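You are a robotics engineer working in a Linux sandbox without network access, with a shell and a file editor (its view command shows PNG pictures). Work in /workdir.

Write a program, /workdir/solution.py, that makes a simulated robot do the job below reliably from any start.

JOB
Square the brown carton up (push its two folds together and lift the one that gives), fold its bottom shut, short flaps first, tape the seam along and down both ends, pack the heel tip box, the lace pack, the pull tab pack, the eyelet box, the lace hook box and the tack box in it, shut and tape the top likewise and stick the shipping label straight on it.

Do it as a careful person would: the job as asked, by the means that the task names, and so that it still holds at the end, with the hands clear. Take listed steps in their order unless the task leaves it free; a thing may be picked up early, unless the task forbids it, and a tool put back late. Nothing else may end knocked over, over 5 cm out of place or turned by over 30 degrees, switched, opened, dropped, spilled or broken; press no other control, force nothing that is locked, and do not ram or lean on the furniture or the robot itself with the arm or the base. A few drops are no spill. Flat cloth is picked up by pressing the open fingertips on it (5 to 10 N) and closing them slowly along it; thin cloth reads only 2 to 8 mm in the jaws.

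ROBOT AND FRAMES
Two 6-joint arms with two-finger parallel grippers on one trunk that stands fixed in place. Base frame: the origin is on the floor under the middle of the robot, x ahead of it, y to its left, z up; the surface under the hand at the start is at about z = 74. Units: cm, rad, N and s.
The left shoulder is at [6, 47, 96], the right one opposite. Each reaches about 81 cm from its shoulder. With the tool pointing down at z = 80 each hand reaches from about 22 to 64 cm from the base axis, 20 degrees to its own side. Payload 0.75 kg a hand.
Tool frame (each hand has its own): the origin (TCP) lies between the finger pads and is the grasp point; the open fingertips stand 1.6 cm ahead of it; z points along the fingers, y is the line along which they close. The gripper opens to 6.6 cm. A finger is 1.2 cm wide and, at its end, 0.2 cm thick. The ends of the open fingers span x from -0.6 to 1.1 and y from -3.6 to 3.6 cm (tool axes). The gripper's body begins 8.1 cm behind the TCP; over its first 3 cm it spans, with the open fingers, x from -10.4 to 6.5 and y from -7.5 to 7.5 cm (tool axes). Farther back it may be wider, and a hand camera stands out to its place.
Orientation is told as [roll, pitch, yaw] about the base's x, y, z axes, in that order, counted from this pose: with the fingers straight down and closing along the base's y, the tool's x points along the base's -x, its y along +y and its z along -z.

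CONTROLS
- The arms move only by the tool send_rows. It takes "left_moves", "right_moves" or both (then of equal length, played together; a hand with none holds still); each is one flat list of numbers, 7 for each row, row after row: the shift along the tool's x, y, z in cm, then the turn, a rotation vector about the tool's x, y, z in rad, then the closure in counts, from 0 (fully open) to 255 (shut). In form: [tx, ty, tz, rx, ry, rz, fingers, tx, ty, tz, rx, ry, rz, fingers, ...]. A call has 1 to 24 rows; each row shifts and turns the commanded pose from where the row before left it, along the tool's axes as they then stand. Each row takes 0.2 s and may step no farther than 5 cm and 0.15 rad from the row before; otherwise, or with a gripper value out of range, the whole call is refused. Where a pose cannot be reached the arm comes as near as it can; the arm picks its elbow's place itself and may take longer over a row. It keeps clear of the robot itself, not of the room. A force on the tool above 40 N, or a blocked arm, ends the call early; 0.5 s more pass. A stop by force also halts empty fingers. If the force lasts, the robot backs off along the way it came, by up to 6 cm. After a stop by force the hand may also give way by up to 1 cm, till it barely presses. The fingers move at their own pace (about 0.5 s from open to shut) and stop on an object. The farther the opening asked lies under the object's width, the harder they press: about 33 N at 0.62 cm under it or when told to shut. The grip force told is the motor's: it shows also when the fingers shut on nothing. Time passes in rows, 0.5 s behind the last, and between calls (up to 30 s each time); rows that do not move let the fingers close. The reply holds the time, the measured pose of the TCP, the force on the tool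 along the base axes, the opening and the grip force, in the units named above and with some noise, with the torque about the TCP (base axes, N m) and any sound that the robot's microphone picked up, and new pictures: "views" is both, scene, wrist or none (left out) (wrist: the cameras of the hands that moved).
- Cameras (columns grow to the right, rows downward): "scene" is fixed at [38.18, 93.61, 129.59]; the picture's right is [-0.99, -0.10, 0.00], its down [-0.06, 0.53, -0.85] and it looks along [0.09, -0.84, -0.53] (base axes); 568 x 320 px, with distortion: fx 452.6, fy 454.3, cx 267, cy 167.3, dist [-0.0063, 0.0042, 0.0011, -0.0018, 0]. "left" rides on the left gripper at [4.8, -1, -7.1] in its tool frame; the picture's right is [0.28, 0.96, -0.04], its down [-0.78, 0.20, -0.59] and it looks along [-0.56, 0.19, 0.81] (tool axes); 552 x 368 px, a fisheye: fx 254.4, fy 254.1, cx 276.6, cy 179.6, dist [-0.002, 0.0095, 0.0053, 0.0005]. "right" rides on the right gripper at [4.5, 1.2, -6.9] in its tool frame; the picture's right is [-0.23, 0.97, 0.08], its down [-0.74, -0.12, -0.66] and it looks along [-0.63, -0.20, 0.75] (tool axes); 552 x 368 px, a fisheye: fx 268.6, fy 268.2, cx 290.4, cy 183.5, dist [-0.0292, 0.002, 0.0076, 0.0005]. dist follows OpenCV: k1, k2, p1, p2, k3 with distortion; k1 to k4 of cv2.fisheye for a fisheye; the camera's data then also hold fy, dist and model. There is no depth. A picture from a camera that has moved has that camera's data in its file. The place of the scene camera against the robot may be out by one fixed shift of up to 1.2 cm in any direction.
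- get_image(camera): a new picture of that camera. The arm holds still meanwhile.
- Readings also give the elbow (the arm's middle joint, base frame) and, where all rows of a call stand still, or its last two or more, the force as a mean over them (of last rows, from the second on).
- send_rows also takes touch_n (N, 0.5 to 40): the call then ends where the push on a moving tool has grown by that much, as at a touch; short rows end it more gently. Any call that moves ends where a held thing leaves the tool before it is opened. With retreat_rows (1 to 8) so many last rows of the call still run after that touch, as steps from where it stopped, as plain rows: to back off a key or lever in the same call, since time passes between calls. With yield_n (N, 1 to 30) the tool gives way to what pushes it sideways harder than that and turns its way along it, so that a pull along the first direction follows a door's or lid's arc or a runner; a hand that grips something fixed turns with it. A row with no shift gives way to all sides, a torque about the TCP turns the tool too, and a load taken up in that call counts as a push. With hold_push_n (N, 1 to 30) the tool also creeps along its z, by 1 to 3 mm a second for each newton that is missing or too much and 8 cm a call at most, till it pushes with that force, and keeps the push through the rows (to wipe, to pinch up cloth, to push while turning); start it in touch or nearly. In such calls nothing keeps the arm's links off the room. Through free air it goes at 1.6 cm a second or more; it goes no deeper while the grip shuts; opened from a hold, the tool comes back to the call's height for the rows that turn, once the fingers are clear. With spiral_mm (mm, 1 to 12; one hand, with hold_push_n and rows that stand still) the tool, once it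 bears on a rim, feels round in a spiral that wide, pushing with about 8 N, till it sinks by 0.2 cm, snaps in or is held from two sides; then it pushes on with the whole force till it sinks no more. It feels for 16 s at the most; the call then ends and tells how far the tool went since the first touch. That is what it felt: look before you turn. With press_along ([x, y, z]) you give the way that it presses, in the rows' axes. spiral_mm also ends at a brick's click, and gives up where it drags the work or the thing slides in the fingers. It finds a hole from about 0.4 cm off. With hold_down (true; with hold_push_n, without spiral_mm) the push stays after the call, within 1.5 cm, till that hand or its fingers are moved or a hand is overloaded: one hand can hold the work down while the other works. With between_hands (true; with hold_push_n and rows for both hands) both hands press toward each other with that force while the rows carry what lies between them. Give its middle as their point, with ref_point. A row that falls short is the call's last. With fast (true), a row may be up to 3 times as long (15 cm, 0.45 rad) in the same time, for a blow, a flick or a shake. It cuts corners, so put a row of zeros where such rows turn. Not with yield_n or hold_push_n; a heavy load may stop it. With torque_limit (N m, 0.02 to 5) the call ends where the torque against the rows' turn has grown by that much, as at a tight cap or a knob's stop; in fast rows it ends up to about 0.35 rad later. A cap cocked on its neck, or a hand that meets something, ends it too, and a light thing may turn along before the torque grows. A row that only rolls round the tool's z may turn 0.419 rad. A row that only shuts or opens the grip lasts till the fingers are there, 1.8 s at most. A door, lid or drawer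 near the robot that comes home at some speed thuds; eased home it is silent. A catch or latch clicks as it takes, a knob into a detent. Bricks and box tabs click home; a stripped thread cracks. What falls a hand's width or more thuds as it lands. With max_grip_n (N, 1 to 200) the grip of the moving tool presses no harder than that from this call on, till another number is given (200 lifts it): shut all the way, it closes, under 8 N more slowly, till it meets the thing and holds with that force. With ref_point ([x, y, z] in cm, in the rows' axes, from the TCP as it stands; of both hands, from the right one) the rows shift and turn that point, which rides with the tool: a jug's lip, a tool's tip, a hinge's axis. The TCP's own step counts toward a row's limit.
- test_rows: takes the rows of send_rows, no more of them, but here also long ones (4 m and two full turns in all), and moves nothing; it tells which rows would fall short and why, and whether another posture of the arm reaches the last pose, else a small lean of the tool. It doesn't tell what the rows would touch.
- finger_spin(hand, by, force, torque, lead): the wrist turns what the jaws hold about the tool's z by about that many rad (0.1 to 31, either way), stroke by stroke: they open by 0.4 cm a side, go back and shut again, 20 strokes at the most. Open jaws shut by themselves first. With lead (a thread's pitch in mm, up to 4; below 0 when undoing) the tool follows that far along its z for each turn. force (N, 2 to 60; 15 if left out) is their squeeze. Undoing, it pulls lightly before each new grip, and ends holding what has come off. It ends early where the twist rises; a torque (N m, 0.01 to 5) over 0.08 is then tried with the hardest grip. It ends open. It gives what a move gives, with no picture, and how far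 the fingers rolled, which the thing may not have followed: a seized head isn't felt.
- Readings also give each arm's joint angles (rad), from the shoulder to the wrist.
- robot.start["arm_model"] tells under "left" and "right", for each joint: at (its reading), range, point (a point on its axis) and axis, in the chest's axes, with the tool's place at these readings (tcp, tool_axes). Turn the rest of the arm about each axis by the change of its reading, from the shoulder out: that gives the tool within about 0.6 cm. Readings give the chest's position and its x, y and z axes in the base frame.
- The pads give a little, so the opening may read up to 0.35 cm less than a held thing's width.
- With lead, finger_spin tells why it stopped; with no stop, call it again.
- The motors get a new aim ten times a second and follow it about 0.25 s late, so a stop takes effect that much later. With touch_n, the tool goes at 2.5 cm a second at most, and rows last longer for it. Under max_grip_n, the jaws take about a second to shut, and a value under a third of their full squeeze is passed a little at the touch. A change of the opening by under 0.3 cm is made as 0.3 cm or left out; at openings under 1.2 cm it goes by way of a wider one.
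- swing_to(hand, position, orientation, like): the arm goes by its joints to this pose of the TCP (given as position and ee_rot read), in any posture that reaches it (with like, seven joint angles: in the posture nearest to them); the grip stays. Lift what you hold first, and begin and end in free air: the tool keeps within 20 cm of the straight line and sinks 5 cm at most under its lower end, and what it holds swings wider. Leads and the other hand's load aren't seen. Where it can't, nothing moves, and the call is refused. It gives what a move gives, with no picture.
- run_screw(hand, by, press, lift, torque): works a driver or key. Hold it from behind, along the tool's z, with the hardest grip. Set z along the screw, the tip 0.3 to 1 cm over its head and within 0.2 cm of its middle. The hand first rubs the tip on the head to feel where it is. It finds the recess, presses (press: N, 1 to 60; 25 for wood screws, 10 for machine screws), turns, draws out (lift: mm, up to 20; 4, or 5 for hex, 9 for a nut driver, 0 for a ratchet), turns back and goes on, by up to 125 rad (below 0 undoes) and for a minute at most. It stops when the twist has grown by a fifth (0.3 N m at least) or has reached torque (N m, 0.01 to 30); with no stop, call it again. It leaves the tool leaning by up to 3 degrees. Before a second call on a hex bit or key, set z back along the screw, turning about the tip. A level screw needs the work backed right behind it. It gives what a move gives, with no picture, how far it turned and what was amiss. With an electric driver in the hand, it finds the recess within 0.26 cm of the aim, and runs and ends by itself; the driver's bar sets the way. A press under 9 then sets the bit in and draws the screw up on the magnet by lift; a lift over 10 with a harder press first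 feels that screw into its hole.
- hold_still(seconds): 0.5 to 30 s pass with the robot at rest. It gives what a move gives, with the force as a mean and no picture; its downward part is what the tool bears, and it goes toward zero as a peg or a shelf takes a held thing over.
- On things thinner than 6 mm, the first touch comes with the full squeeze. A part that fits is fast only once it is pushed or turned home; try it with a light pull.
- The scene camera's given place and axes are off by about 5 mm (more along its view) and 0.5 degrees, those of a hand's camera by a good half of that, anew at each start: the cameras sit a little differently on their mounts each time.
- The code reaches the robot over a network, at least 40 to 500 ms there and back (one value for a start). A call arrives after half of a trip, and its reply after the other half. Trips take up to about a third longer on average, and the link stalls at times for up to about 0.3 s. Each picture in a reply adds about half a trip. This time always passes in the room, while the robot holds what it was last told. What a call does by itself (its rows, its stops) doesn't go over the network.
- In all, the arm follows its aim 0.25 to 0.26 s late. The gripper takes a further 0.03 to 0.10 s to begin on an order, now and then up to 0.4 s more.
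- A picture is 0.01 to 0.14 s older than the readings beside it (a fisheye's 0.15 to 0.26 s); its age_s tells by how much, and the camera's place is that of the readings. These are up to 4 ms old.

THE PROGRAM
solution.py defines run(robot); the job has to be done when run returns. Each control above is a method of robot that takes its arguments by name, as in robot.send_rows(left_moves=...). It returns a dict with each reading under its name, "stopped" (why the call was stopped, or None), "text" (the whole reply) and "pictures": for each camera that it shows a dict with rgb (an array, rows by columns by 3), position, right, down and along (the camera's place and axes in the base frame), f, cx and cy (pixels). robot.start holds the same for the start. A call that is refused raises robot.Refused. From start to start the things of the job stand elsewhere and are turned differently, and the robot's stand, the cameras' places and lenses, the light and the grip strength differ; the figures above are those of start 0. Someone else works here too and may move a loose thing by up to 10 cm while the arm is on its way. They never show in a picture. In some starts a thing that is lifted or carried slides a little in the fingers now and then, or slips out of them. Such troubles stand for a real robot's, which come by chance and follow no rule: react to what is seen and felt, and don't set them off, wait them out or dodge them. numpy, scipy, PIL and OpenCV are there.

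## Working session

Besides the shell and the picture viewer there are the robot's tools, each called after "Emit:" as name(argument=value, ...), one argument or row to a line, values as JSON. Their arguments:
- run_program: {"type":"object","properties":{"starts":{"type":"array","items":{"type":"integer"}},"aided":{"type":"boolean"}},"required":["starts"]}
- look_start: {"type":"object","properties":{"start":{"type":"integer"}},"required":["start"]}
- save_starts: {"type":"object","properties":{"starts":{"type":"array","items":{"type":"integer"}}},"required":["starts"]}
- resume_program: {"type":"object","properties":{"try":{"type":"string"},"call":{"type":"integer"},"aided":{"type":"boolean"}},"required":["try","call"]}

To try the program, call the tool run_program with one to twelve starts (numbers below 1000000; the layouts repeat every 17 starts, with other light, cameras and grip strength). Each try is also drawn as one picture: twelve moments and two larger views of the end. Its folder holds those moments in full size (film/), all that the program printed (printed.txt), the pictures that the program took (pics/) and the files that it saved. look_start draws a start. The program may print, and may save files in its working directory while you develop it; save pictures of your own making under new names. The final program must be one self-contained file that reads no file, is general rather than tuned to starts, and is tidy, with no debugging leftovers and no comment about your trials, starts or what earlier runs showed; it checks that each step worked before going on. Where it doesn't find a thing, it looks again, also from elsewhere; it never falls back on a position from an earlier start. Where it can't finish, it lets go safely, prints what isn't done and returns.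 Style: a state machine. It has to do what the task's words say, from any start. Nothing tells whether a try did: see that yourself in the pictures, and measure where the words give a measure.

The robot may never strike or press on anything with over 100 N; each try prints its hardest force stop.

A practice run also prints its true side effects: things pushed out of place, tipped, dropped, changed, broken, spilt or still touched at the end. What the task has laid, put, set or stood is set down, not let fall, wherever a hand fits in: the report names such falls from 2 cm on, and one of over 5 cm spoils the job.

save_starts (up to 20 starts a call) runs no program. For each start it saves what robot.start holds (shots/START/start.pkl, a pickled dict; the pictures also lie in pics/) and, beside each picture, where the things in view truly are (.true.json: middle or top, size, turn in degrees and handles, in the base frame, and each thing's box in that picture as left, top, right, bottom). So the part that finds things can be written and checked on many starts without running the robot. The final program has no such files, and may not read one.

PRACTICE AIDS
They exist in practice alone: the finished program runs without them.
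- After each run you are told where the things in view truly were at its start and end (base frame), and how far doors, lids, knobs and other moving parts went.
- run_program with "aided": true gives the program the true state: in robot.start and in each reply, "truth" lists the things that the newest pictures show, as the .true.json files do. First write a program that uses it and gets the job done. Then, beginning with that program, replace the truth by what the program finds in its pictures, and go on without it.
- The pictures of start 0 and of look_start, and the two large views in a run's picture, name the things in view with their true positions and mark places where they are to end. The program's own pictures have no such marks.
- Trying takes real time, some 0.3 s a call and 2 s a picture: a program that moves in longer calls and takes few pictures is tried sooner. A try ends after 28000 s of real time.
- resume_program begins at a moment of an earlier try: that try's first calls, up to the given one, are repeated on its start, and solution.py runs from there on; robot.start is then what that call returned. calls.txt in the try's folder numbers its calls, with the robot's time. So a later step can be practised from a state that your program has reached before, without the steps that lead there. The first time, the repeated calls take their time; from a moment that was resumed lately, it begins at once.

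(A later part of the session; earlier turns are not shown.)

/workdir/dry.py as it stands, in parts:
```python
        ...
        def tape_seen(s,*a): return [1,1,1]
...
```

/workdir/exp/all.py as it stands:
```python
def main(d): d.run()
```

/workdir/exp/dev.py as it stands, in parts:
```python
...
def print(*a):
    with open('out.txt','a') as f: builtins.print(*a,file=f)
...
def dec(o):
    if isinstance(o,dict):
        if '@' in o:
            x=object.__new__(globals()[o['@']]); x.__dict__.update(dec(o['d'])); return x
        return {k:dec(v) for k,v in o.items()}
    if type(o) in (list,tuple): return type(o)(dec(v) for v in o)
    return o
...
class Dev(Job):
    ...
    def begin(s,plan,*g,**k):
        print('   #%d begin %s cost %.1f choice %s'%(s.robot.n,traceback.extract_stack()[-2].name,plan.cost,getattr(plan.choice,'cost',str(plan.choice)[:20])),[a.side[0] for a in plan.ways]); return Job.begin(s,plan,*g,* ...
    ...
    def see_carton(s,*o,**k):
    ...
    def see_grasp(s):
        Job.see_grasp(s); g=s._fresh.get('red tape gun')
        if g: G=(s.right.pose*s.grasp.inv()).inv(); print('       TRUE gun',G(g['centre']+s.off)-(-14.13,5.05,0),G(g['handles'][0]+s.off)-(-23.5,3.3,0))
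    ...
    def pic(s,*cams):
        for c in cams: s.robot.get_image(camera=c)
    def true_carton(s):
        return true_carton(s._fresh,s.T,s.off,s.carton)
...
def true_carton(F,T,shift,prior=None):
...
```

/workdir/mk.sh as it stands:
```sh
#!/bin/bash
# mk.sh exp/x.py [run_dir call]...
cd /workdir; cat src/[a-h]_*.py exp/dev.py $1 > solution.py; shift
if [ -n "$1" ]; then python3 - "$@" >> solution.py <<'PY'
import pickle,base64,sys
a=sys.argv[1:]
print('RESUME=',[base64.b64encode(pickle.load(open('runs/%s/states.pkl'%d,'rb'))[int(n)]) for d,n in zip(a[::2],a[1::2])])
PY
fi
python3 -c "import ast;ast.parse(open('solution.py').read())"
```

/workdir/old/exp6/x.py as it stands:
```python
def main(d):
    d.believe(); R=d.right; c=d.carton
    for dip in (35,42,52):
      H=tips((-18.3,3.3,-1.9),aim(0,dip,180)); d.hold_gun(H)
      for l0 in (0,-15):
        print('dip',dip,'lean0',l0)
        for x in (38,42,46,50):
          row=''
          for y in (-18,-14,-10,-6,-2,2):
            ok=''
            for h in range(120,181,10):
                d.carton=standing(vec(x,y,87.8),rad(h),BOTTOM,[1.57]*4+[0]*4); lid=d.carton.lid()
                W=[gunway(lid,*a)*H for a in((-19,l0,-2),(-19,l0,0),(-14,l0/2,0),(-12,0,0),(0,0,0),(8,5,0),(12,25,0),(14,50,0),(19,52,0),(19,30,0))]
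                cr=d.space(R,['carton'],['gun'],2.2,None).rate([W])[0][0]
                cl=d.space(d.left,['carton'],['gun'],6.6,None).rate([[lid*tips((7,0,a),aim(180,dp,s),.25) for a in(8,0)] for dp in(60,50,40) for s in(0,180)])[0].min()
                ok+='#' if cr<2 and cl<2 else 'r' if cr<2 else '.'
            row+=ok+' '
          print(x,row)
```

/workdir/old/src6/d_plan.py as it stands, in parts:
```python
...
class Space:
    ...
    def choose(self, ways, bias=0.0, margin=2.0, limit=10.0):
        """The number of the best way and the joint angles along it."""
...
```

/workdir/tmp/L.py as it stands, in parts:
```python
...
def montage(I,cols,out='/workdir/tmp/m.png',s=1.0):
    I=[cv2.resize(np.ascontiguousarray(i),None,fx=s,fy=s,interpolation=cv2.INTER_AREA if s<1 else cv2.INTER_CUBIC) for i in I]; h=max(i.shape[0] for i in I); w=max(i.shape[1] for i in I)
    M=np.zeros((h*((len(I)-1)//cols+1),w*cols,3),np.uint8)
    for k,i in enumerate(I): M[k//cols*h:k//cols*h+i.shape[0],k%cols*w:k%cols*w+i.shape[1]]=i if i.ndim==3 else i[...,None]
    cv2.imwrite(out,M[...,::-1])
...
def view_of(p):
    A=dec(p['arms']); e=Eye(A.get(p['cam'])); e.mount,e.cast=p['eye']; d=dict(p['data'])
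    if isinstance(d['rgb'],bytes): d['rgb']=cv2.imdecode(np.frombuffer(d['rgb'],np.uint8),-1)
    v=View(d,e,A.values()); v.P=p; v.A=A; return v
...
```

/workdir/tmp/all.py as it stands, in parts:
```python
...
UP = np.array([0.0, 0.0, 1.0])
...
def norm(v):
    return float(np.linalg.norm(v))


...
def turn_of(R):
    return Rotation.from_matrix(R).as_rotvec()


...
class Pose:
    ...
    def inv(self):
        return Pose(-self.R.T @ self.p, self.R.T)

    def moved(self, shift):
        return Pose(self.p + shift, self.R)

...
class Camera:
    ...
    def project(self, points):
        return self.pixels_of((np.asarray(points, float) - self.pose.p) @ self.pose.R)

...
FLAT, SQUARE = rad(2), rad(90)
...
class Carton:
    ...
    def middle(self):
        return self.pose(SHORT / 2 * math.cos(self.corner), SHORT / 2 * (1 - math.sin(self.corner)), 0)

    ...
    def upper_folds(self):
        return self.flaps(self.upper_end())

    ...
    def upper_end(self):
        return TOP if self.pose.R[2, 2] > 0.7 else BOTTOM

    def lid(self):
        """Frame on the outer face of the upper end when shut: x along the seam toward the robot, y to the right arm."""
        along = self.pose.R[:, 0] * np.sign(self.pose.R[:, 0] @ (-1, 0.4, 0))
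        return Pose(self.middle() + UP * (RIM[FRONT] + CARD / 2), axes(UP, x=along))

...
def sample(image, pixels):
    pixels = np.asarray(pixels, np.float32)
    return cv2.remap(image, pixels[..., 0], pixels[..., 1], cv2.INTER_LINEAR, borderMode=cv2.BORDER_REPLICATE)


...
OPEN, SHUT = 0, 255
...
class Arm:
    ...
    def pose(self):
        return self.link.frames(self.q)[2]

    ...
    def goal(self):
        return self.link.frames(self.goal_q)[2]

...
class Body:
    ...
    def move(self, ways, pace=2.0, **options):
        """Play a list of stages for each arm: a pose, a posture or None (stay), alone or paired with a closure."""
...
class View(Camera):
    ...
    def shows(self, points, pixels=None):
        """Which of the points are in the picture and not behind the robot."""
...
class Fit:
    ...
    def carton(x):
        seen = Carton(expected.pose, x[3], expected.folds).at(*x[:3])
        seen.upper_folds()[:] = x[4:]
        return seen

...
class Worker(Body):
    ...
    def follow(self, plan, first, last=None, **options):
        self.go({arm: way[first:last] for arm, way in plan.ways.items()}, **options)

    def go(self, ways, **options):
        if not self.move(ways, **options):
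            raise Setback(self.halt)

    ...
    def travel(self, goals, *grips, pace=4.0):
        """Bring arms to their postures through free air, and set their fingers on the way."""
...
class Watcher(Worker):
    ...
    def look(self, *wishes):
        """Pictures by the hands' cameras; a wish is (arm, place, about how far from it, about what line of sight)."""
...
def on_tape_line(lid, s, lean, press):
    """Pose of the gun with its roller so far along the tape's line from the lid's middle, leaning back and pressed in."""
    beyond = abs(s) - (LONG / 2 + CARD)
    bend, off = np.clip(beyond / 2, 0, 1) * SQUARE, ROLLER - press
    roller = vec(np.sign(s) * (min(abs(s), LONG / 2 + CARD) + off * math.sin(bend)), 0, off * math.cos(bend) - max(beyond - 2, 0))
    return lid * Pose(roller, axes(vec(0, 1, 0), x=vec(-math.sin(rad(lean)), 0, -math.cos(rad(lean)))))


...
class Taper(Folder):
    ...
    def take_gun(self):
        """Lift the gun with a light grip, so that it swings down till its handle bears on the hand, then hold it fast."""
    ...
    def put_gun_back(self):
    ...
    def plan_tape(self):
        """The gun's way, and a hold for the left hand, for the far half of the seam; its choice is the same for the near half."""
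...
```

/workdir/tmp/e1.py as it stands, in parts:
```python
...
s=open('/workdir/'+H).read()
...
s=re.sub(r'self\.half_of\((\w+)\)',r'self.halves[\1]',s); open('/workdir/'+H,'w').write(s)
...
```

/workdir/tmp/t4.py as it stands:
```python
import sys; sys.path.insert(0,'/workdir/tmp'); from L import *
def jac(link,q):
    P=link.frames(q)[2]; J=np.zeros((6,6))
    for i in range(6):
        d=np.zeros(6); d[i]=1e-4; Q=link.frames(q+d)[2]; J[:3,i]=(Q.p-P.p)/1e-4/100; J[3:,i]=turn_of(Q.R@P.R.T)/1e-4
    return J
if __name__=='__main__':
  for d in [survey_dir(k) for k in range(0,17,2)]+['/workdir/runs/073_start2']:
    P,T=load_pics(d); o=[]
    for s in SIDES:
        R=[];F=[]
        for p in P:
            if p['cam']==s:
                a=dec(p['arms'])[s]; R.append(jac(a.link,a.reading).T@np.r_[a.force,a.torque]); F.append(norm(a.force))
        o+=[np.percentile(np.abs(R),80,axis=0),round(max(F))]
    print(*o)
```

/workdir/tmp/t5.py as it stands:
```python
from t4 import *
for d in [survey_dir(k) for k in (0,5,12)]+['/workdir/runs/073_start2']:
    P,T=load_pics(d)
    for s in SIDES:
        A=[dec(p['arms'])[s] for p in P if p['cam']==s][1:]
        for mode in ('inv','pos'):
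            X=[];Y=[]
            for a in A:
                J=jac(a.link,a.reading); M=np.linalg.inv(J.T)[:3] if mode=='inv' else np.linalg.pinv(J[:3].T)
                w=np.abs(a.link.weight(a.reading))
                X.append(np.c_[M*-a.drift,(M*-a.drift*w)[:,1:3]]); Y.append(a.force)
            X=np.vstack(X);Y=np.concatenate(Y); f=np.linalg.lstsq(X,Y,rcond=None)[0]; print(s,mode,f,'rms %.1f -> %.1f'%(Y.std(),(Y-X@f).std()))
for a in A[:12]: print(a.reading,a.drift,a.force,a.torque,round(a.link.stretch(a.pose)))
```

View /workdir/tmp/m2.png

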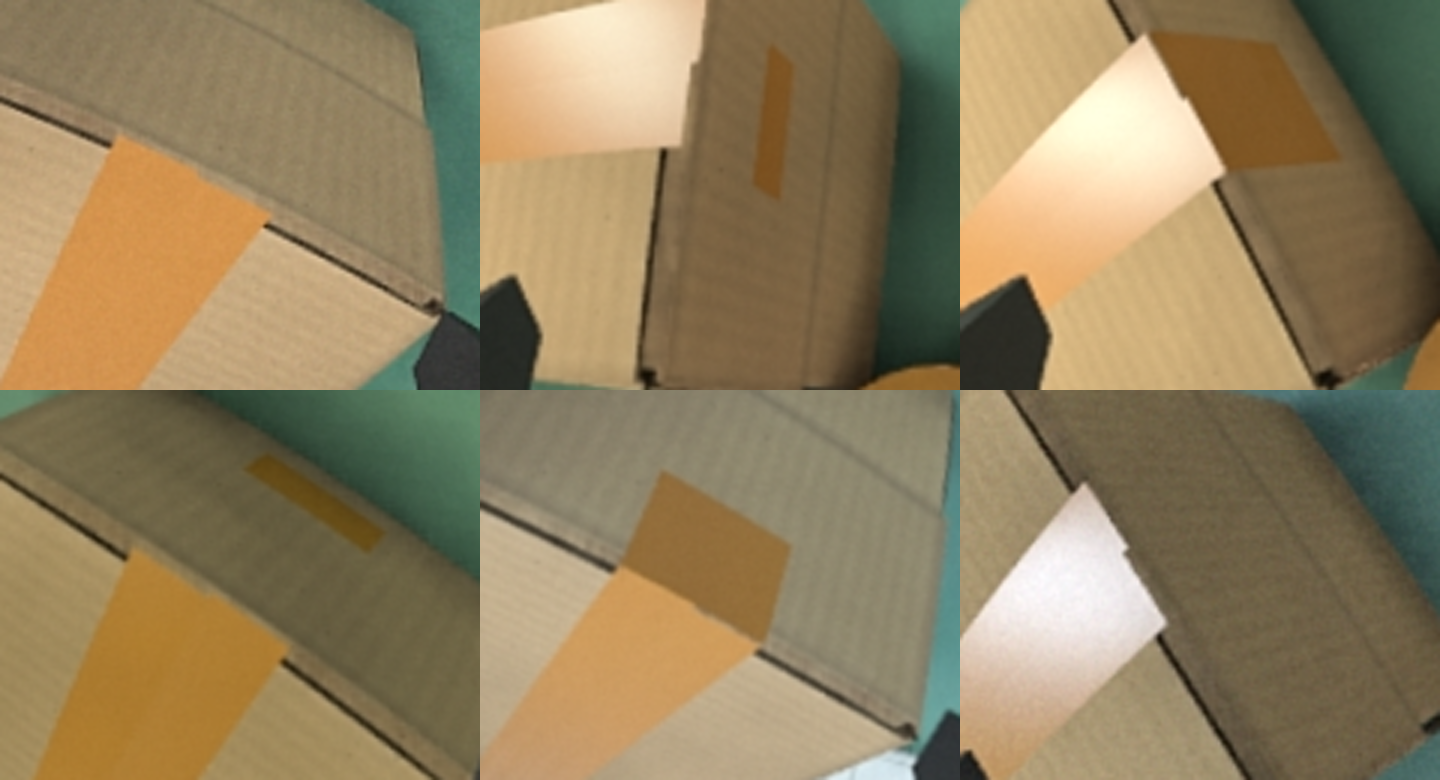

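```bash
cd /workdir; for s in 102 103 107 109; do echo "## $s"; grep -E "^== |seen" runs/077_start$s/out.txt | grep -B1 -A1 "== tape" | cut -c1-90; done; wc -l old/exp6/t?.py; cat old/exp6/t5.py | head -60
```

```text
## 102
       seen  (41.1 -8.6 87.8) yaw -31.8 up -1.00 corner 89.5 [52 87 51 93]
== tape #135 t332 real371 cpu35
       seen  (41.3 -8.8 87.8) yaw -31.6 up -1.00 corner 89.3 [87 96 78 92]
       seen  (41.4 -8.9 87.8) yaw -31.3 up -1.00 corner 89.2 [87 93 78 92]
== tape #188 t468 real581 cpu41
       seen  (41.3 -8.9 87.8) yaw -31.5 up -1.00 corner 88.9 [86 92 78 92]
== tape #205 t496 real612 cpu44
       seen  (41.6 -9.2 87.8) yaw -31.1 up -1.00 corner 89.2 [87 96 78 92]
       seen  (41.6 -9.2 87.8) yaw -31.0 up -1.00 corner 89.6 [89 95 78 92]
== tape #261 t643 real832 cpu51
       seen  (41.6 -9.2 87.8) yaw -31.0 up -1.00 corner 88.9 [ 86  96  78 100]
== tape #284 t684 real878 cpu54
       seen  (42.2 -9.6 87.8) yaw -31.0 up -1.00 corner 88.5 [ 83  95 112 106]
## 103
       seen  (39.3 0.5 88.7) yaw -27.2 up -1.00 corner 90.2 [51 87 53 89]
== tape #170 t411 real497 cpu57
       seen  (39.6 0.2 88.7) yaw -27.3 up -1.00 corner 89.8 [ 94 102 112  96]
--
       seen  (41.4 0.4 80.3) yaw -37.5 up 1.00 corner 89.4 [52 87 51 89]
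== tape #409 t1011 real1343 cpu139
       seen  (43.5 0.2 80.3) yaw -28.3 up 1.00 corner 89.0 [52 86 51 89]
## 107
       seen  (41.0 -8.9 87.9) yaw -31.7 up -1.00 corner 89.4 [51 86 51 88]
== tape #129 t351 real409 cpu37
       seen  (41.9 -8.8 87.9) yaw -27.9 up -1.00 corner 88.9 [86 89 85 92]
--
       seen  (41.4 -6.7 79.5) yaw -39.3 up 1.00 corner 89.1 [51 86 51 88]
== tape #384 t1029 real1312 cpu103
       seen  (41.6 -7.1 79.5) yaw -39.6 up 1.00 corner 89.1 [ 96  98  91 104]
## 109
       seen  (40.4 -8.7 87.2) yaw -32.2 up -1.00 corner 89.5 [51 87 53 89]
== tape #141 t390 real442 cpu41
       seen  (40.6 -9.1 87.2) yaw -32.1 up -1.00 corner 89.0 [ 97  99 108 104]
--
       seen  (41.6 -7.0 78.8) yaw -37.0 up 1.00 corner 89.2 [52 86 50 89]
== tape #406 t1120 real1422 cpu125
       seen  (41.7 -7.0 78.8) yaw -36.8 up 1.00 corner 89.4 [105  94  98 100]
  15 old/exp6/t1.py
   6 old/exp6/t2.py
  10 old/exp6/t3.py
  14 old/exp6/t4.py
   6 old/exp6/t5.py
  51 total
def main(d):
    R=d.right; lid=d.carton.lid()
    def run(A):
        for a in A:
            assert d.move(right=gunway(lid,*a)*d.grasp,pace=0.5); gunchk(d,str(a),['scene'])
    run(((19,52,2.2),(20,52,2.2),(20,40,2.0),(20,30,1.8),(20,20,1.4),(20,12,1.0),(20,12,-2),(22,12,-2),(22,20,-4),(20,30,-10)))
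```

```bash
cd /workdir; cat > exp/tape0.py <<'EOF'
def main(s):
    s.state='tape'
    s.take_gun(); s.see_grasp()
    far = s.plan_tape()
    s.begin(far, OPEN, SHUT, pace=2.5)
EOF
cat >> exp/dev.py <<'EOF'
def gunchk(s,tag,cams=('scene',)):
    s.pic(*cams); c=s.true_carton(); lid=s.carton.lid(); L=lid.inv(); R=s.right
    G=L*R.pose*s.grasp.inv(); Gg=L*R.goal*s.grasp.inv(); g=s._fresh.get('red tape gun')
    t='#%d %s roller goal%s e%s F%s w%.2f'%(s.robot.n,tag,Gg.p.round(1),(G.p-Gg.p).round(1),(L.R@R.force).round(),R.width)
    if g: t+=' gun%s%s'%((L(g['centre']+s.off)-G(-14.13,5.05,0)).round(1),(L(g['handles'][0]+s.off)-G(-23.5,3.3,0)).round(1))
    if c: t+=' box%s r%s %s'%(L(c.middle()+c.pose.R[:,2]*c.upper_end()*5.25).round(1),np.degrees(L.R@turn_of(c.pose.R@s.carton.pose.R.T)).round(1),np.degrees(c.folds).round().astype(int))
    print(re.sub(' +',' ',t+' L e%s'%(L.R@(s.left.pose.p-s.left.goal.p)).round(1)))
EOF
./mk.sh exp/tape0.py 077_start107 129
```

```text
(no output)
```

Emit:
resume_program(
  try="077_start107",
  call=129,
  aided=true,
)

```text
start 107: the program ran to its end; ended at 405 s after 19 calls; force stops 0; side effects: order gun is still touched; picture: runs/079_start107/film.png
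truly, at the start (base frame, cm): brown carton middle [42.7, 4.2, 74.4], turned -98.0 degrees; heel tip box middle [54.4, 40.7, 76.5], turned 25.0 degrees; brown carton inside top [38.3, 4.8, 83.1], turned -98.0 degrees; lace pack middle [43.9, 37.4, 76.0], turned -160.0 degrees; pull tab pack middle [56.5, 33.0, 75.9], turned 22.0 degrees; eyelet box middle [52.6, 47.8, 76.2], turned 138.0 degrees; lace hook box middle [44.2, 30.0, 76.2], turned -51.0 degrees; tack box middle [41.1, 43.5, 76.2], turned -111.0 degrees; shipping label middle [76.8, -35.8, 81.7], turned -56.0 degrees; spares board middle [48.4, 38.0, 74.5], turned -160.0 degrees; brown carton back bottom flap middle [31.0, -11.3, 75.4], turned to 0.0 degrees (shut 90.0, open 0.0); brown carton front bottom flap middle [33.4, 5.5, 74.4], turned to 0.0 degrees (shut 90.0, open 0.0); brown carton left bottom flap middle [34.3, 9.0, 75.1], turned to 0.0 degrees (shut 90.0, open 0.0); brown carton back wall middle [40.3, -12.6, 75.4], turned to 178.0 degrees (shut 90.0, open 0.0); brown carton left wall middle [43.2, 7.7, 75.1], turned to 2.0 degrees (shut 90.0, open 0.0); brown carton back top flap middle [49.6, -14.0, 75.4], turned to 0.0 degrees (shut 90.0, open 0.0)
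truly, at the end (base frame, cm): brown carton middle [36.6, -16.4, 87.9], turned -32.0 degrees; heel tip box middle [54.4, 40.7, 76.5], turned 25.0 degrees; lace pack middle [43.9, 37.4, 76.0], turned -160.0 degrees; pull tab pack middle [56.5, 33.0, 75.9], turned 22.0 degrees; eyelet box middle [52.6, 47.8, 76.2], turned 138.0 degrees; lace hook box middle [44.2, 30.0, 76.2], turned -51.0 degrees; tack box middle [41.1, 43.5, 76.2], turned -111.0 degrees; shipping label middle [76.8, -35.8, 81.7], turned -56.0 degrees; red tape gun middle [58.7, -19.9, 102.9], turned -28.0 degrees; brown carton left bottom flap middle [34.5, -5.0, 92.7], turned to 87.9 degrees (shut 90.0, open 0.0); brown carton front bottom flap middle [38.4, -13.5, 95.5], turned to 53.0 degrees (shut 90.0, open 0.0); brown carton back bottom flap middle [44.0, -4.7, 95.5], turned to 53.0 degrees (shut 90.0, open 0.0); brown carton left wall middle [30.9, -2.7, 87.9], turned to 89.5 degrees (shut 90.0, open 0.0); brown carton right bottom flap middle [47.9, -13.2, 92.7], turned to 87.9 degrees (shut 90.0, open 0.0); brown carton right wall middle [51.6, -15.5, 87.9], turned to 89.5 degrees (shut 90.0, open 0.0); brown carton back wall middle [45.9, -1.7, 87.9], turned to 90.5 degrees (shut 90.0, open 0.0)
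truly, parts that move: brown carton back bottom flap turns from 90 (shut) to 0 (open) degrees: 0 at the start, 0 to 90.3 on the way, 53 at the end; brown carton front bottom flap turns from 90 (shut) to 0 (open) degrees: 0 at the start, 0 to 90.3 on the way, 53 at the end; brown carton left bottom flap turns from 90 (shut) to 0 (open) degrees: 0 at the start, 0 to 142.3 on the way, 87.9 at the end; brown carton back wall turns from 90 (shut) to 0 (open) degrees: 178 at the start, 45 to 178 on the way, 90.5 at the end; brown carton left wall turns from 90 (shut) to 0 (open) degrees: 2 at the start, 2 to 135 on the way, 89.5 at the end; brown carton back top flap turns from 90 (shut) to 0 (open) degrees: 0 at the start, -0.4 to 1.3 on the way, 0.4 at the end; brown carton left top flap turns from 90 (shut) to 0 (open) degrees: 0 at the start, 0 to 0 on the way, 0 at the end; brown carton front top flap turns from 90 (shut) to 0 (open) degrees: 0 at the start, -0.1 to 1.8 on the way, 1 at the end
```

```bash
cd /workdir; tail -3 runs/079_start107/out.txt; cat > exp/tape1.py <<'EOF'
def main(s):
    left,right=s.left,s.right
    far = s.plan_tape(); near=far.choice; lid=s.carton.lid()
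    s.follow(far, 1, 3, pace=1.0)
    s.carton.upper_folds()[:] = SQUARE
    def run(A,cams=('scene',)):
        for a in A:
            s.move({right:[on_tape_line(lid,*a)*s.grasp]},pace=0.5); gunchk(s,str(a),cams)
    run(((-19,4,0),(-19,4,1),(-19,4,2),(-19,4,3)),('scene','right'))
    run(((-17,6,3),(-15,8,3),(-14.4,10,1),(-13.2,13,0),(-11.3,13,-0.3),(-11.3,13,1.3),(0,5,1.3)))
    s.go({left: far.ways[left][1:2]})
    s.travel({left: near.angles[left][0]}, SHUT)
    s.go({left: near.ways[left][2:3]}, pace=1.0)
    run(((11, 10, 1.3), (11.5, 15, -0.3), (13.4, 35, -0.5), (15.2, 52, -0.5), (15.2, 52, 1.0), (15.2, 52, 2.0), (15.2, 52, 3.0), (17.3, 52, 3), (19.5, 52, 3),(19.5,40,2.5),(19.5,30,2),(19.5,30,-3)),('scene','right'))
EOF
./mk.sh exp/tape1.py 079_start107 148
```

```text
       TRUE gun [-0.24  0.04  0.19] [-0.23 -0.36  0.33]
   #145 begin main cost 0.3 choice 0.10495979524544718 ['l', 'r']
END #148 t405 real75
```

Emit:
resume_program(
  try="079_start107",
  call=148,
  aided=true,
)

```text
start 107: the program ran to its end; ended at 494 s after 67 calls; force stops 0; side effects: order carton back bottom is still touched; order gun is still touched; picture: runs/080_start107/film.png
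truly, at the start (base frame, cm): brown carton middle [42.7, 4.2, 74.4], turned -98.0 degrees; heel tip box middle [54.4, 40.7, 76.5], turned 25.0 degrees; brown carton inside top [38.3, 4.8, 83.1], turned -98.0 degrees; lace pack middle [43.9, 37.4, 76.0], turned -160.0 degrees; pull tab pack middle [56.5, 33.0, 75.9], turned 22.0 degrees; eyelet box middle [52.6, 47.8, 76.2], turned 138.0 degrees; lace hook box middle [44.2, 30.0, 76.2], turned -51.0 degrees; tack box middle [41.1, 43.5, 76.2], turned -111.0 degrees; shipping label middle [76.8, -35.8, 81.7], turned -56.0 degrees; spares board middle [48.4, 38.0, 74.5], turned -160.0 degrees; brown carton back bottom flap middle [31.0, -11.3, 75.4], turned to 0.0 degrees (shut 90.0, open 0.0); brown carton front bottom flap middle [33.4, 5.5, 74.4], turned to 0.0 degrees (shut 90.0, open 0.0); brown carton left bottom flap middle [34.3, 9.0, 75.1], turned to 0.0 degrees (shut 90.0, open 0.0); brown carton back wall middle [40.3, -12.6, 75.4], turned to 178.0 degrees (shut 90.0, open 0.0); brown carton left wall middle [43.2, 7.7, 75.1], turned to 2.0 degrees (shut 90.0, open 0.0); brown carton back top flap middle [49.6, -14.0, 75.4], turned to 0.0 degrees (shut 90.0, open 0.0)
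truly, at the end (base frame, cm): brown carton middle [37.1, -16.8, 87.9], turned -31.0 degrees; heel tip box middle [54.4, 40.7, 76.5], turned 25.0 degrees; brown carton inside top [41.5, -9.4, 92.3], turned -31.0 degrees; lace pack middle [43.9, 37.4, 76.0], turned -160.0 degrees; pull tab pack middle [56.5, 33.0, 75.9], turned 22.0 degrees; eyelet box middle [52.6, 47.8, 76.2], turned 138.0 degrees; lace hook box middle [44.2, 30.0, 76.2], turned -51.0 degrees; tack box middle [41.1, 43.5, 76.2], turned -111.0 degrees; shipping label middle [76.8, -35.8, 81.7], turned -56.0 degrees; brown carton back bottom flap middle [44.0, -5.7, 92.9], turned to 90.3 degrees (shut 90.0, open 0.0); red tape gun middle [25.1, 0.5, 102.2], turned -39.0 degrees; brown carton left bottom flap middle [34.9, -5.4, 92.6], turned to 90.0 degrees (shut 90.0, open 0.0); brown carton back wall middle [46.2, -2.0, 87.9], turned to 90.9 degrees (shut 90.0, open 0.0); brown carton left wall middle [31.2, -3.1, 87.9], turned to 89.1 degrees (shut 90.0, open 0.0); brown carton front bottom flap middle [39.3, -13.1, 92.9], turned to 90.2 degrees (shut 90.0, open 0.0); brown carton right bottom flap middle [48.4, -13.4, 92.6], turned to 90.0 degrees (shut 90.0, open 0.0)
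truly, parts that move: brown carton back bottom flap turns from 90 (shut) to 0 (open) degrees: 0 at the start, 0 to 90.3 on the way, 90.3 at the end; brown carton front bottom flap turns from 90 (shut) to 0 (open) degrees: 0 at the start, 0 to 90.3 on the way, 90.2 at the end; brown carton left bottom flap turns from 90 (shut) to 0 (open) degrees: 0 at the start, 0 to 90.1 on the way, 90 at the end; brown carton back wall turns from 90 (shut) to 0 (open) degrees: 178 at the start, 90.5 to 178 on the way, 90.9 at the end; brown carton left wall turns from 90 (shut) to 0 (open) degrees: 2 at the start, 2 to 89.5 on the way, 89.1 at the end; brown carton back top flap turns from 90 (shut) to 0 (open) degrees: 0 at the start, 0 to 0.4 on the way, 0.4 at the end; brown carton right bottom flap turns from 90 (shut) to 0 (open) degrees: 87.9 at the start, 87.9 to 90 on the way, 90 at the end; brown carton left top flap turns from 90 (shut) to 0 (open) degrees: 0 at the start, 0 to 0 on the way, 0 at the end
```

```bash
cd /workdir; sed -E 's/ \[ ?-?[0-9]+( -?[0-9]+){7}\]//; s/roller goal\[[^]]*\]//' runs/080_start107/out.txt | cut -c1-190; python3 - <<'EOF'
import sys; sys.path.insert(0,'/workdir/tmp')
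from L import *
P=pickle.load(open('/workdir/runs/080_start107/pics.pkl','rb'))
im={p['n']:(p['cam'],cv2.imdecode(np.frombuffer(p['data']['rgb'],np.uint8),1)) for p in P}
print([(n,c[0]) for n,(c,_) in im.items()])
r=[n for n,(c,_) in im.items() if c=='right']
montage([im[r[3]-1][1],im[r[3]][1],im[r[-4]-1][1],im[r[-4]][1]],2,s=1.3)
EOF
```

```text
#152 (-19, 4, 0)  e[ 0.2 -0.2 0. ] F[-15. -22. 2.] w2.18 gun[-0.7 0.2 -0.6][-0.3 0.3 -0.6] box[-0. 0.1 0. ] r[ 0. 0. -0.] L e[-0.1 0.6 2. ]
#155 (-19, 4, 1)  e[ 0. -0.1 0.1] F[-15. -21. 2.] w2.18 gun[-0.6 0.2 -0.5][-0.3 0.3 -0.7] box[-0. 0.1 0. ] r[0. 0.1 0.1] L e[-0.1 0.6 2. ]
#158 (-19, 4, 2)  e[-0.9 0.1 0. ] F[-17. -22. 2.] w2.18 gun[-0.6 0.2 -0.4][-0.4 0.3 -0.5] box[-0. 0.1 0. ] r[0. 0.1 0.1] L e[-0.1 0.6 2. ]
   TXT 159 heard: rip
#161 (-19, 4, 3)  e[-1.7 0.4 0. ] F[-17. -20. -0.] w2.18 gun[-0.6 0.2 -0.4][-0.2 0.3 -0.5] box[-0. 0.1 0. ] r[0. 0.1 0.1] L e[-0.1 0.7 2. ]
#163 (-17, 6, 3)  e[-1.5 0.4 -0.1] F[ -8. -4. -11.] w2.21 gun[-0.7 0.2 -0.4][-0.2 0.3 -0.7] box[-0. 0.1 0. ] r[0. 0.1 0.1] L e[-0.1 0.7 2. ]
   TXT 164 heard: rip
#165 (-15, 8, 3)  e[-1.4 0.4 -0. ] F[ -6. -2. -13.] w2.21 gun[-0.9 0.2 -0.4][-0.4 0.3 -0.6] box[-0. 0.1 0. ] r[0. 0.1 0.1] L e[-0.1 0.7 2. ]
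#167 (-14.4, 10, 1)  e[ 0.1 0.1 -0. ] F[ 8. 16. -10.] w2.18 gun[-0.8 0.1 -0.6][-0.4 0.3 -0.7] box[-0. 0.1 0. ] r[0. 0. 0.1] L e[-0.1 0.7 2. ]
#169 (-13.2, 13, 0)  e[ 0. -0.1 -0. ] F[ -3. -2. -12.] w2.18 gun[-0.7 0.1 -0.4][-0.4 0.3 -0.5] box[-0. 0.1 0. ] r[0. 0. 0.1] L e[-0.1 0.6 2. ]
#171 (-11.3, 13, -0.3)  e[ 0.1 -0.2 0.1] F[-11. -22. 5.] w2.18 gun[-0.7 0.1 -0.5][-0.4 0.3 -0.6] box[-0. 0.1 0. ] r[0. 0. 0.1] L e[-0.2 0.6 2. ]
#173 (-11.3, 13, 1.3)  e[-0.4 -0.3 1. ] F[-11. -21. 8.] w2.18 gun[-0.8 0.1 -0.4][-0.5 0.3 -0.6] box[-0. 0.1 0. ] r[0. 0. 0.1] L e[-0.2 0.6 2. ]
   TXT 174 heard: rip, rip, rip
#175 (0, 5, 1.3)  e[-0.4 -0.3 2. ] F[ -6. -17. 12.] w2.23 gun[-0.8 0.3 -0.4][-0.3 0. -0.7] box[-0.1 0.1 0. ] r[ 0. -0. 0.1] L e[-0.1 0.7 1.9]
   TXT 178 heard: rip
   TXT 179 heard: rip
   TXT 180 heard: rip, rip
#182 (11, 10, 1.3)  e[-0.6 -0.7 1.7] F[-4. 15. -2.] w2.18 gun[-0.9 0.3 -0.3][-0.5 -0.1 -0.5] box[-0.1 0.4 -0. ] r[-0. -0.1 0.1] L e[-0.1 0.5 1.8]
#185 (11.5, 15, -0.3)  e[ 0.2 -0. 0.1] F[ -5. 18. -15.] w2.18 gun[-0.8 0.2 -0.3][-0.5 -0.1 -0.5] box[-0.1 0.4 -0. ] r[-0. -0.1 0.1] L e[-0.1 0.5 1.8]
#188 (13.4, 35, -0.5)  e[ 0.2 0.1 -0. ] F[-11. 18. -12.] w2.18 gun[-0.9 0.3 -0. ][-0.7 -0.1 -0.2] box[-0.2 0.4 -0. ] r[ 0. -0.1 0. ] L e[-0.2 0.5 1.8]
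   TXT 189 heard: rip
#191 (15.2, 52, -0.5)  e[0.5 0. 0.1] F[-12. 17. -9.] w2.18 gun[-0.9 0.2 0.1][-0.9 -0.2 -0.1] box[-0.2 0.4 -0. ] r[-0. -0.2 0. ] L e[-0.2 0.5 1.8]
#194 (15.2, 52, 1.0)  e[ 1.2 -0.2 0.1] F[ 20. -20. -2.] w2.25 gun[-0.9 0.2 -0.3][-1.1 -0.2 0. ] box[-0.3 0.4 0. ] r[ 0. -0. 0.1] L e[-0.3 0.5 1.9]
   TXT 195 heard: rip
#197 (15.2, 52, 2.0)  e[ 1.5 -0.1 -0.2] F[ 19. -19. -2.] w2.33 gun[-0.9 0.2 -0.5][-1.4 -0.1 0.2] box[-0.3 0.3 0. ] r[-0. -0. 0.2] L e[-0.3 0.5 1.9]
#200 (15.2, 52, 3.0)  e[ 2.1 -0.1 -0.3] F[ 21. -19. -1.] w2.35 gun[-0.9 0.3 -0.6][-1.5 -0.2 0.3] box[-0.5 0.2 0. ] r[0. 0. 0.6] L e[-0.4 0.3 1.9]
   TXT 201 heard: rip
#203 (17.3, 52, 3)  e[ 2. -0.1 -0.5] F[ 8. -0. 1.] w2.37 gun[-0.8 0.3 -0.6][-1.3 -0.2 0.2] box[-0.5 0.2 0. ] r[0. 0. 0.6] L e[-0.4 0.2 1.9]
#206 (19.5, 52, 3)  e[ 1.9 -0.1 -0.4] F[10. -1. 4.] w2.37 gun[-0.8 0.3 -0.5][-1.3 -0.2 0.3] box[-0.5 0.1 0. ] r[ 0. -0. 0.6] L e[-0.4 0.2 1.9]
   TXT 207 heard: snap
#209 (19.5, 40, 2.5)  e[ 1.8 -0.4 0.5] F[ 16. -15. -1.] w2.37 gun[-0.7 0.4 -0.7][-1.5 -0.1 -0. ] box[-0.5 0.1 0. ] r[ 0. -0. 0.7] L e[-0.5 0.2 1.9]
#212 (19.5, 30, 2)  e[ 1.8 -0.5 0.8] F[ 15. -17. 3.] w2.37 gun[-0.5 0.4 -0.7][-1.4 -0.1 -0.2] box[-0.5 0.1 0. ] r[-0. -0. 0.8] L e[-0.4 0.2 1.8]
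#215 (19.5, 30, -3)  e[0. 0. 0.1] F[-11. 17. -9.] w2.37 gun[-0.5 0.4 -0.6][-1.3 -0.1 -0.1] box[-0.5 0.1 0. ] r[-0. -0. 0.8] L e[-0.4 0.2 1.8]
END #215 t492 real211
[(151, 's'), (152, 'r'), (154, 's'), (155, 'r'), (157, 's'), (158, 'r'), (160, 's'), (161, 'r'), (163, 's'), (165, 's'), (167, 's'), (169, 's'), (171, 's'), (173, 's'), (175, 's'), (181, 's'), (182, 'r'), (184, 's'), (185, 'r'), (187, 's'), (188, 'r'), (190, 's'), (191, 'r'), (193, 's'), (194, 'r'), (196, 's'), (197, 'r'), (199, 's'), (200, 'r'), (202, 's'), (203, 'r'), (205, 's'), (206, 'r'), (208, 's'), (209, 'r'), (211, 's'), (212, 'r'), (214, 's'), (215, 'r')]
```

View /workdir/tmp/m.png

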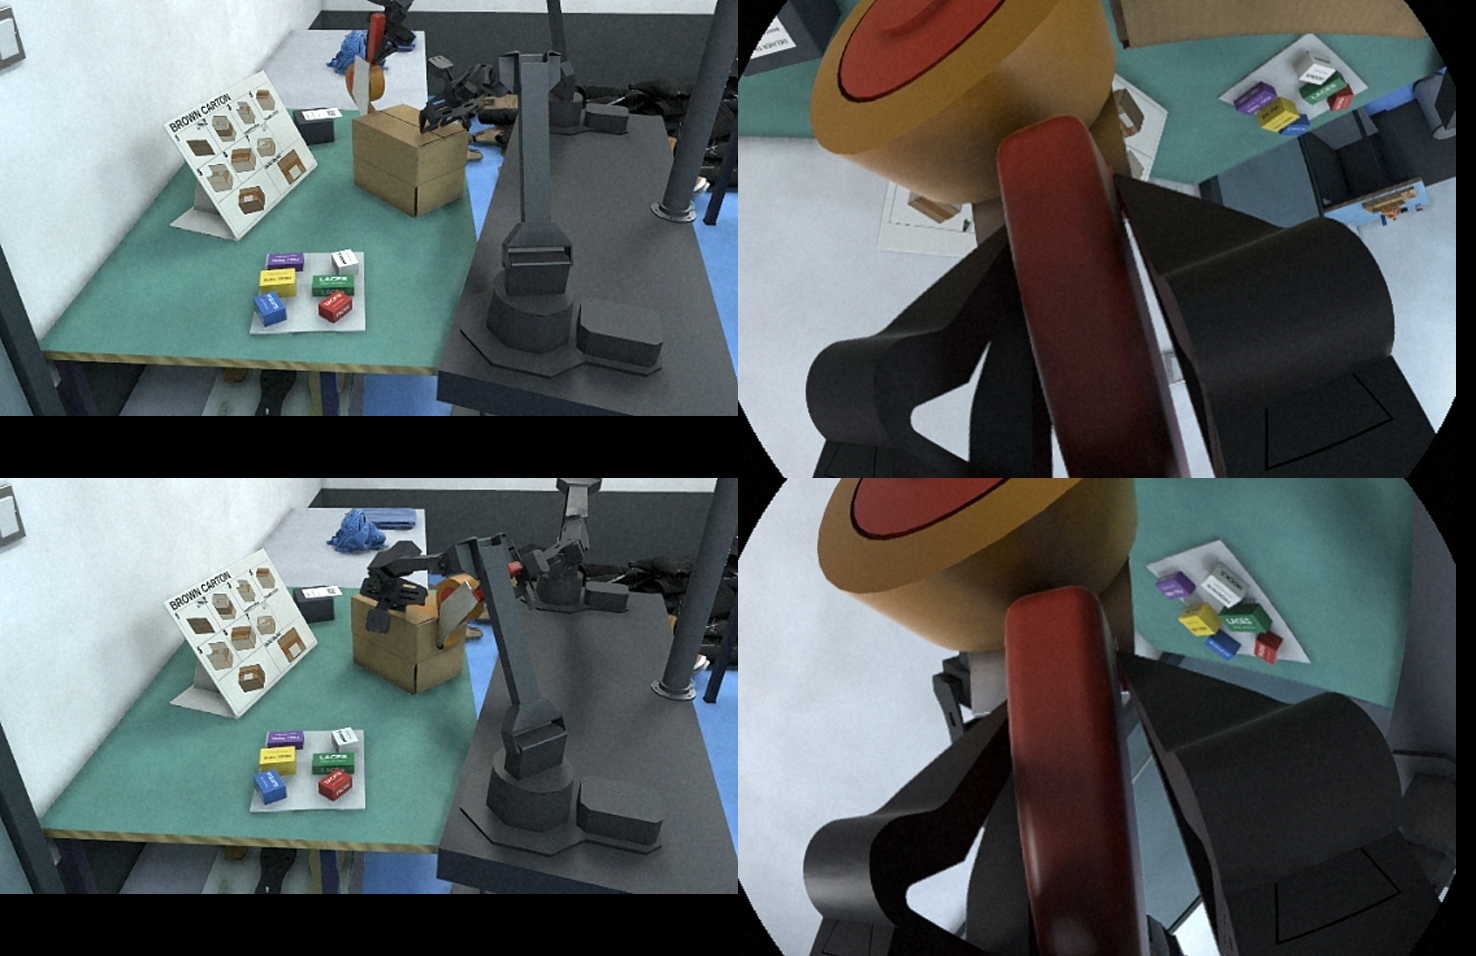

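```bash
cd /workdir; ls tmp | grep -i -E "leaf|lf" ; cat > exp/leaf.py <<'EOF'
def main(s):
    s.go({s.left:[s.left.goal.moved(UP*6)]})
    lf=s.things['leaflet'][0][0]*Pose((-3,0,0))
    s.go({s.right:[on_tape_line(s.carton.lid(),19,38,-8)*s.grasp]})
    s.put_gun_back()
    print(s.tape_seen(s.see_carton()))
    for y,z in ((7,3),(-7,3),(0,-5)):
        s.look((s.left,lf(0,y,z),22,lf.R[:,0]))
EOF
./mk.sh exp/leaf.py 080_start107 215
```

```text
(no output)
```

Emit:
resume_program(
  try="080_start107",
  call=215,
)

```text
start 107: the program ran to its end; ended at 547 s after 21 calls; force stops 0; side effects: none; picture: runs/081_start107/film.png
truly, at the start (base frame, cm): brown carton middle [42.7, 4.2, 74.4], turned -98.0 degrees; heel tip box middle [54.4, 40.7, 76.5], turned 25.0 degrees; brown carton inside top [38.3, 4.8, 83.1], turned -98.0 degrees; lace pack middle [43.9, 37.4, 76.0], turned -160.0 degrees; pull tab pack middle [56.5, 33.0, 75.9], turned 22.0 degrees; eyelet box middle [52.6, 47.8, 76.2], turned 138.0 degrees; lace hook box middle [44.2, 30.0, 76.2], turned -51.0 degrees; tack box middle [41.1, 43.5, 76.2], turned -111.0 degrees; shipping label middle [76.8, -35.8, 81.7], turned -56.0 degrees; spares board middle [48.4, 38.0, 74.5], turned -160.0 degrees; brown carton back bottom flap middle [31.0, -11.3, 75.4], turned to 0.0 degrees (shut 90.0, open 0.0); brown carton front bottom flap middle [33.4, 5.5, 74.4], turned to 0.0 degrees (shut 90.0, open 0.0); brown carton left bottom flap middle [34.3, 9.0, 75.1], turned to 0.0 degrees (shut 90.0, open 0.0); brown carton back wall middle [40.3, -12.6, 75.4], turned to 178.0 degrees (shut 90.0, open 0.0); brown carton left wall middle [43.2, 7.7, 75.1], turned to 2.0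 degrees (shut 90.0, open 0.0); brown carton back top flap middle [49.6, -14.0, 75.4], turned to 0.0 degrees (shut 90.0, open 0.0)
truly, at the end (base frame, cm): brown carton middle [37.1, -16.5, 87.9], turned -31.0 degrees; heel tip box middle [54.4, 40.7, 76.5], turned 25.0 degrees; brown carton inside top [41.5, -9.0, 92.3], turned -31.0 degrees; lace pack middle [43.9, 37.4, 76.0], turned -160.0 degrees; pull tab pack middle [56.5, 33.0, 75.9], turned 22.0 degrees; eyelet box middle [52.6, 47.8, 76.2], turned 138.0 degrees; lace hook box middle [44.2, 30.0, 76.2], turned -51.0 degrees; tack box middle [41.1, 43.5, 76.2], turned -111.0 degrees; shipping label middle [76.8, -35.8, 81.7], turned -56.0 degrees; brown carton back wall middle [46.2, -1.7, 87.9], turned to 90.9 degrees (shut 90.0, open 0.0); brown carton right bottom flap middle [48.4, -13.1, 92.6], turned to 90.0 degrees (shut 90.0, open 0.0); brown carton right wall middle [52.1, -15.3, 87.9], turned to 89.1 degrees (shut 90.0, open 0.0); brown carton back bottom flap middle [44.0, -5.4, 92.9], turned to 90.3 degrees (shut 90.0, open 0.0); brown carton back top flap middle [46.2, -1.8, 78.5], turned to 1.2 degrees (shut 90.0, open 0.0); brown carton front bottom flap middle [39.3, -12.8, 92.9], turned to 90.2 degrees (shut 90.0, open 0.0); carton leaflet middle [80.3, 5.5, 87.5], turned -93.0 degrees
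truly, parts that move: brown carton back bottom flap turns from 90 (shut) to 0 (open) degrees: 0 at the start, 0 to 90.3 on the way, 90.3 at the end; brown carton front bottom flap turns from 90 (shut) to 0 (open) degrees: 0 at the start, 0 to 90.3 on the way, 90.2 at the end; brown carton left bottom flap turns from 90 (shut) to 0 (open) degrees: 0 at the start, 0 to 90.1 on the way, 90 at the end; brown carton back wall turns from 90 (shut) to 0 (open) degrees: 178 at the start, 90.5 to 178 on the way, 90.9 at the end; brown carton left wall turns from 90 (shut) to 0 (open) degrees: 2 at the start, 2 to 89.5 on the way, 89.1 at the end; brown carton back top flap turns from 90 (shut) to 0 (open) degrees: 0 at the start, -2 to 1.6 on the way, 1.2 at the end; brown carton right bottom flap turns from 90 (shut) to 0 (open) degrees: 87.9 at the start, 87.9 to 90 on the way, 90 at the end; brown carton right wall turns from 90 (shut) to 0 (open) degrees: 89.5 at the start, 89.1 to 89.5 on the way, 89.1 at the end
```

```bash
cd /workdir; cat runs/081_start107/out.txt | cut -c1-120; python3 - <<'EOF'
import sys; sys.path.insert(0,'/workdir/tmp')
from L import *
P=pickle.load(open('/workdir/runs/081_start107/pics.pkl','rb'))
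V=[view_of(p) for p in P]
lf=dec(P[-1]['things'])['leaflet'][0][0]*Pose((-3,0,0))
g=lf(np.stack([np.zeros((620,850)),*np.meshgrid(np.linspace(21.2,-21.2,850),np.linspace(15.5,-15.5,620))],-1))
w=[v.shows(g)/np.linalg.norm(g-v.pose.p,axis=-1) for v in V[-3:]]; k=np.argmax(w,0)
im=np.choose(k[...,None],[sample(v.rgb,v.project(g)) for v in V[-3:]])
cv2.imwrite('/workdir/tmp/m.png',np.hstack([im,np.vstack([V[-5].rgb[20:330,70:480],V[-4].rgb[20:330,70:480]])])[...,::-1])
EOF
```

```text
   #217 begin put_gun_back cost 0.2 choice 0 ['r']
   carton share 0.82
       seen  (41.4 -8.9 87.9) yaw -31.2 up -1.00 corner 88.9 [81 94 84 92]
   tape 0.7231109 0.14271756
   tape 0.861049 0.02691844
   tape 0.942301 0.06421415
[0.9166666666666666, 1.0, 1.0]
END #236 t547 real69
```

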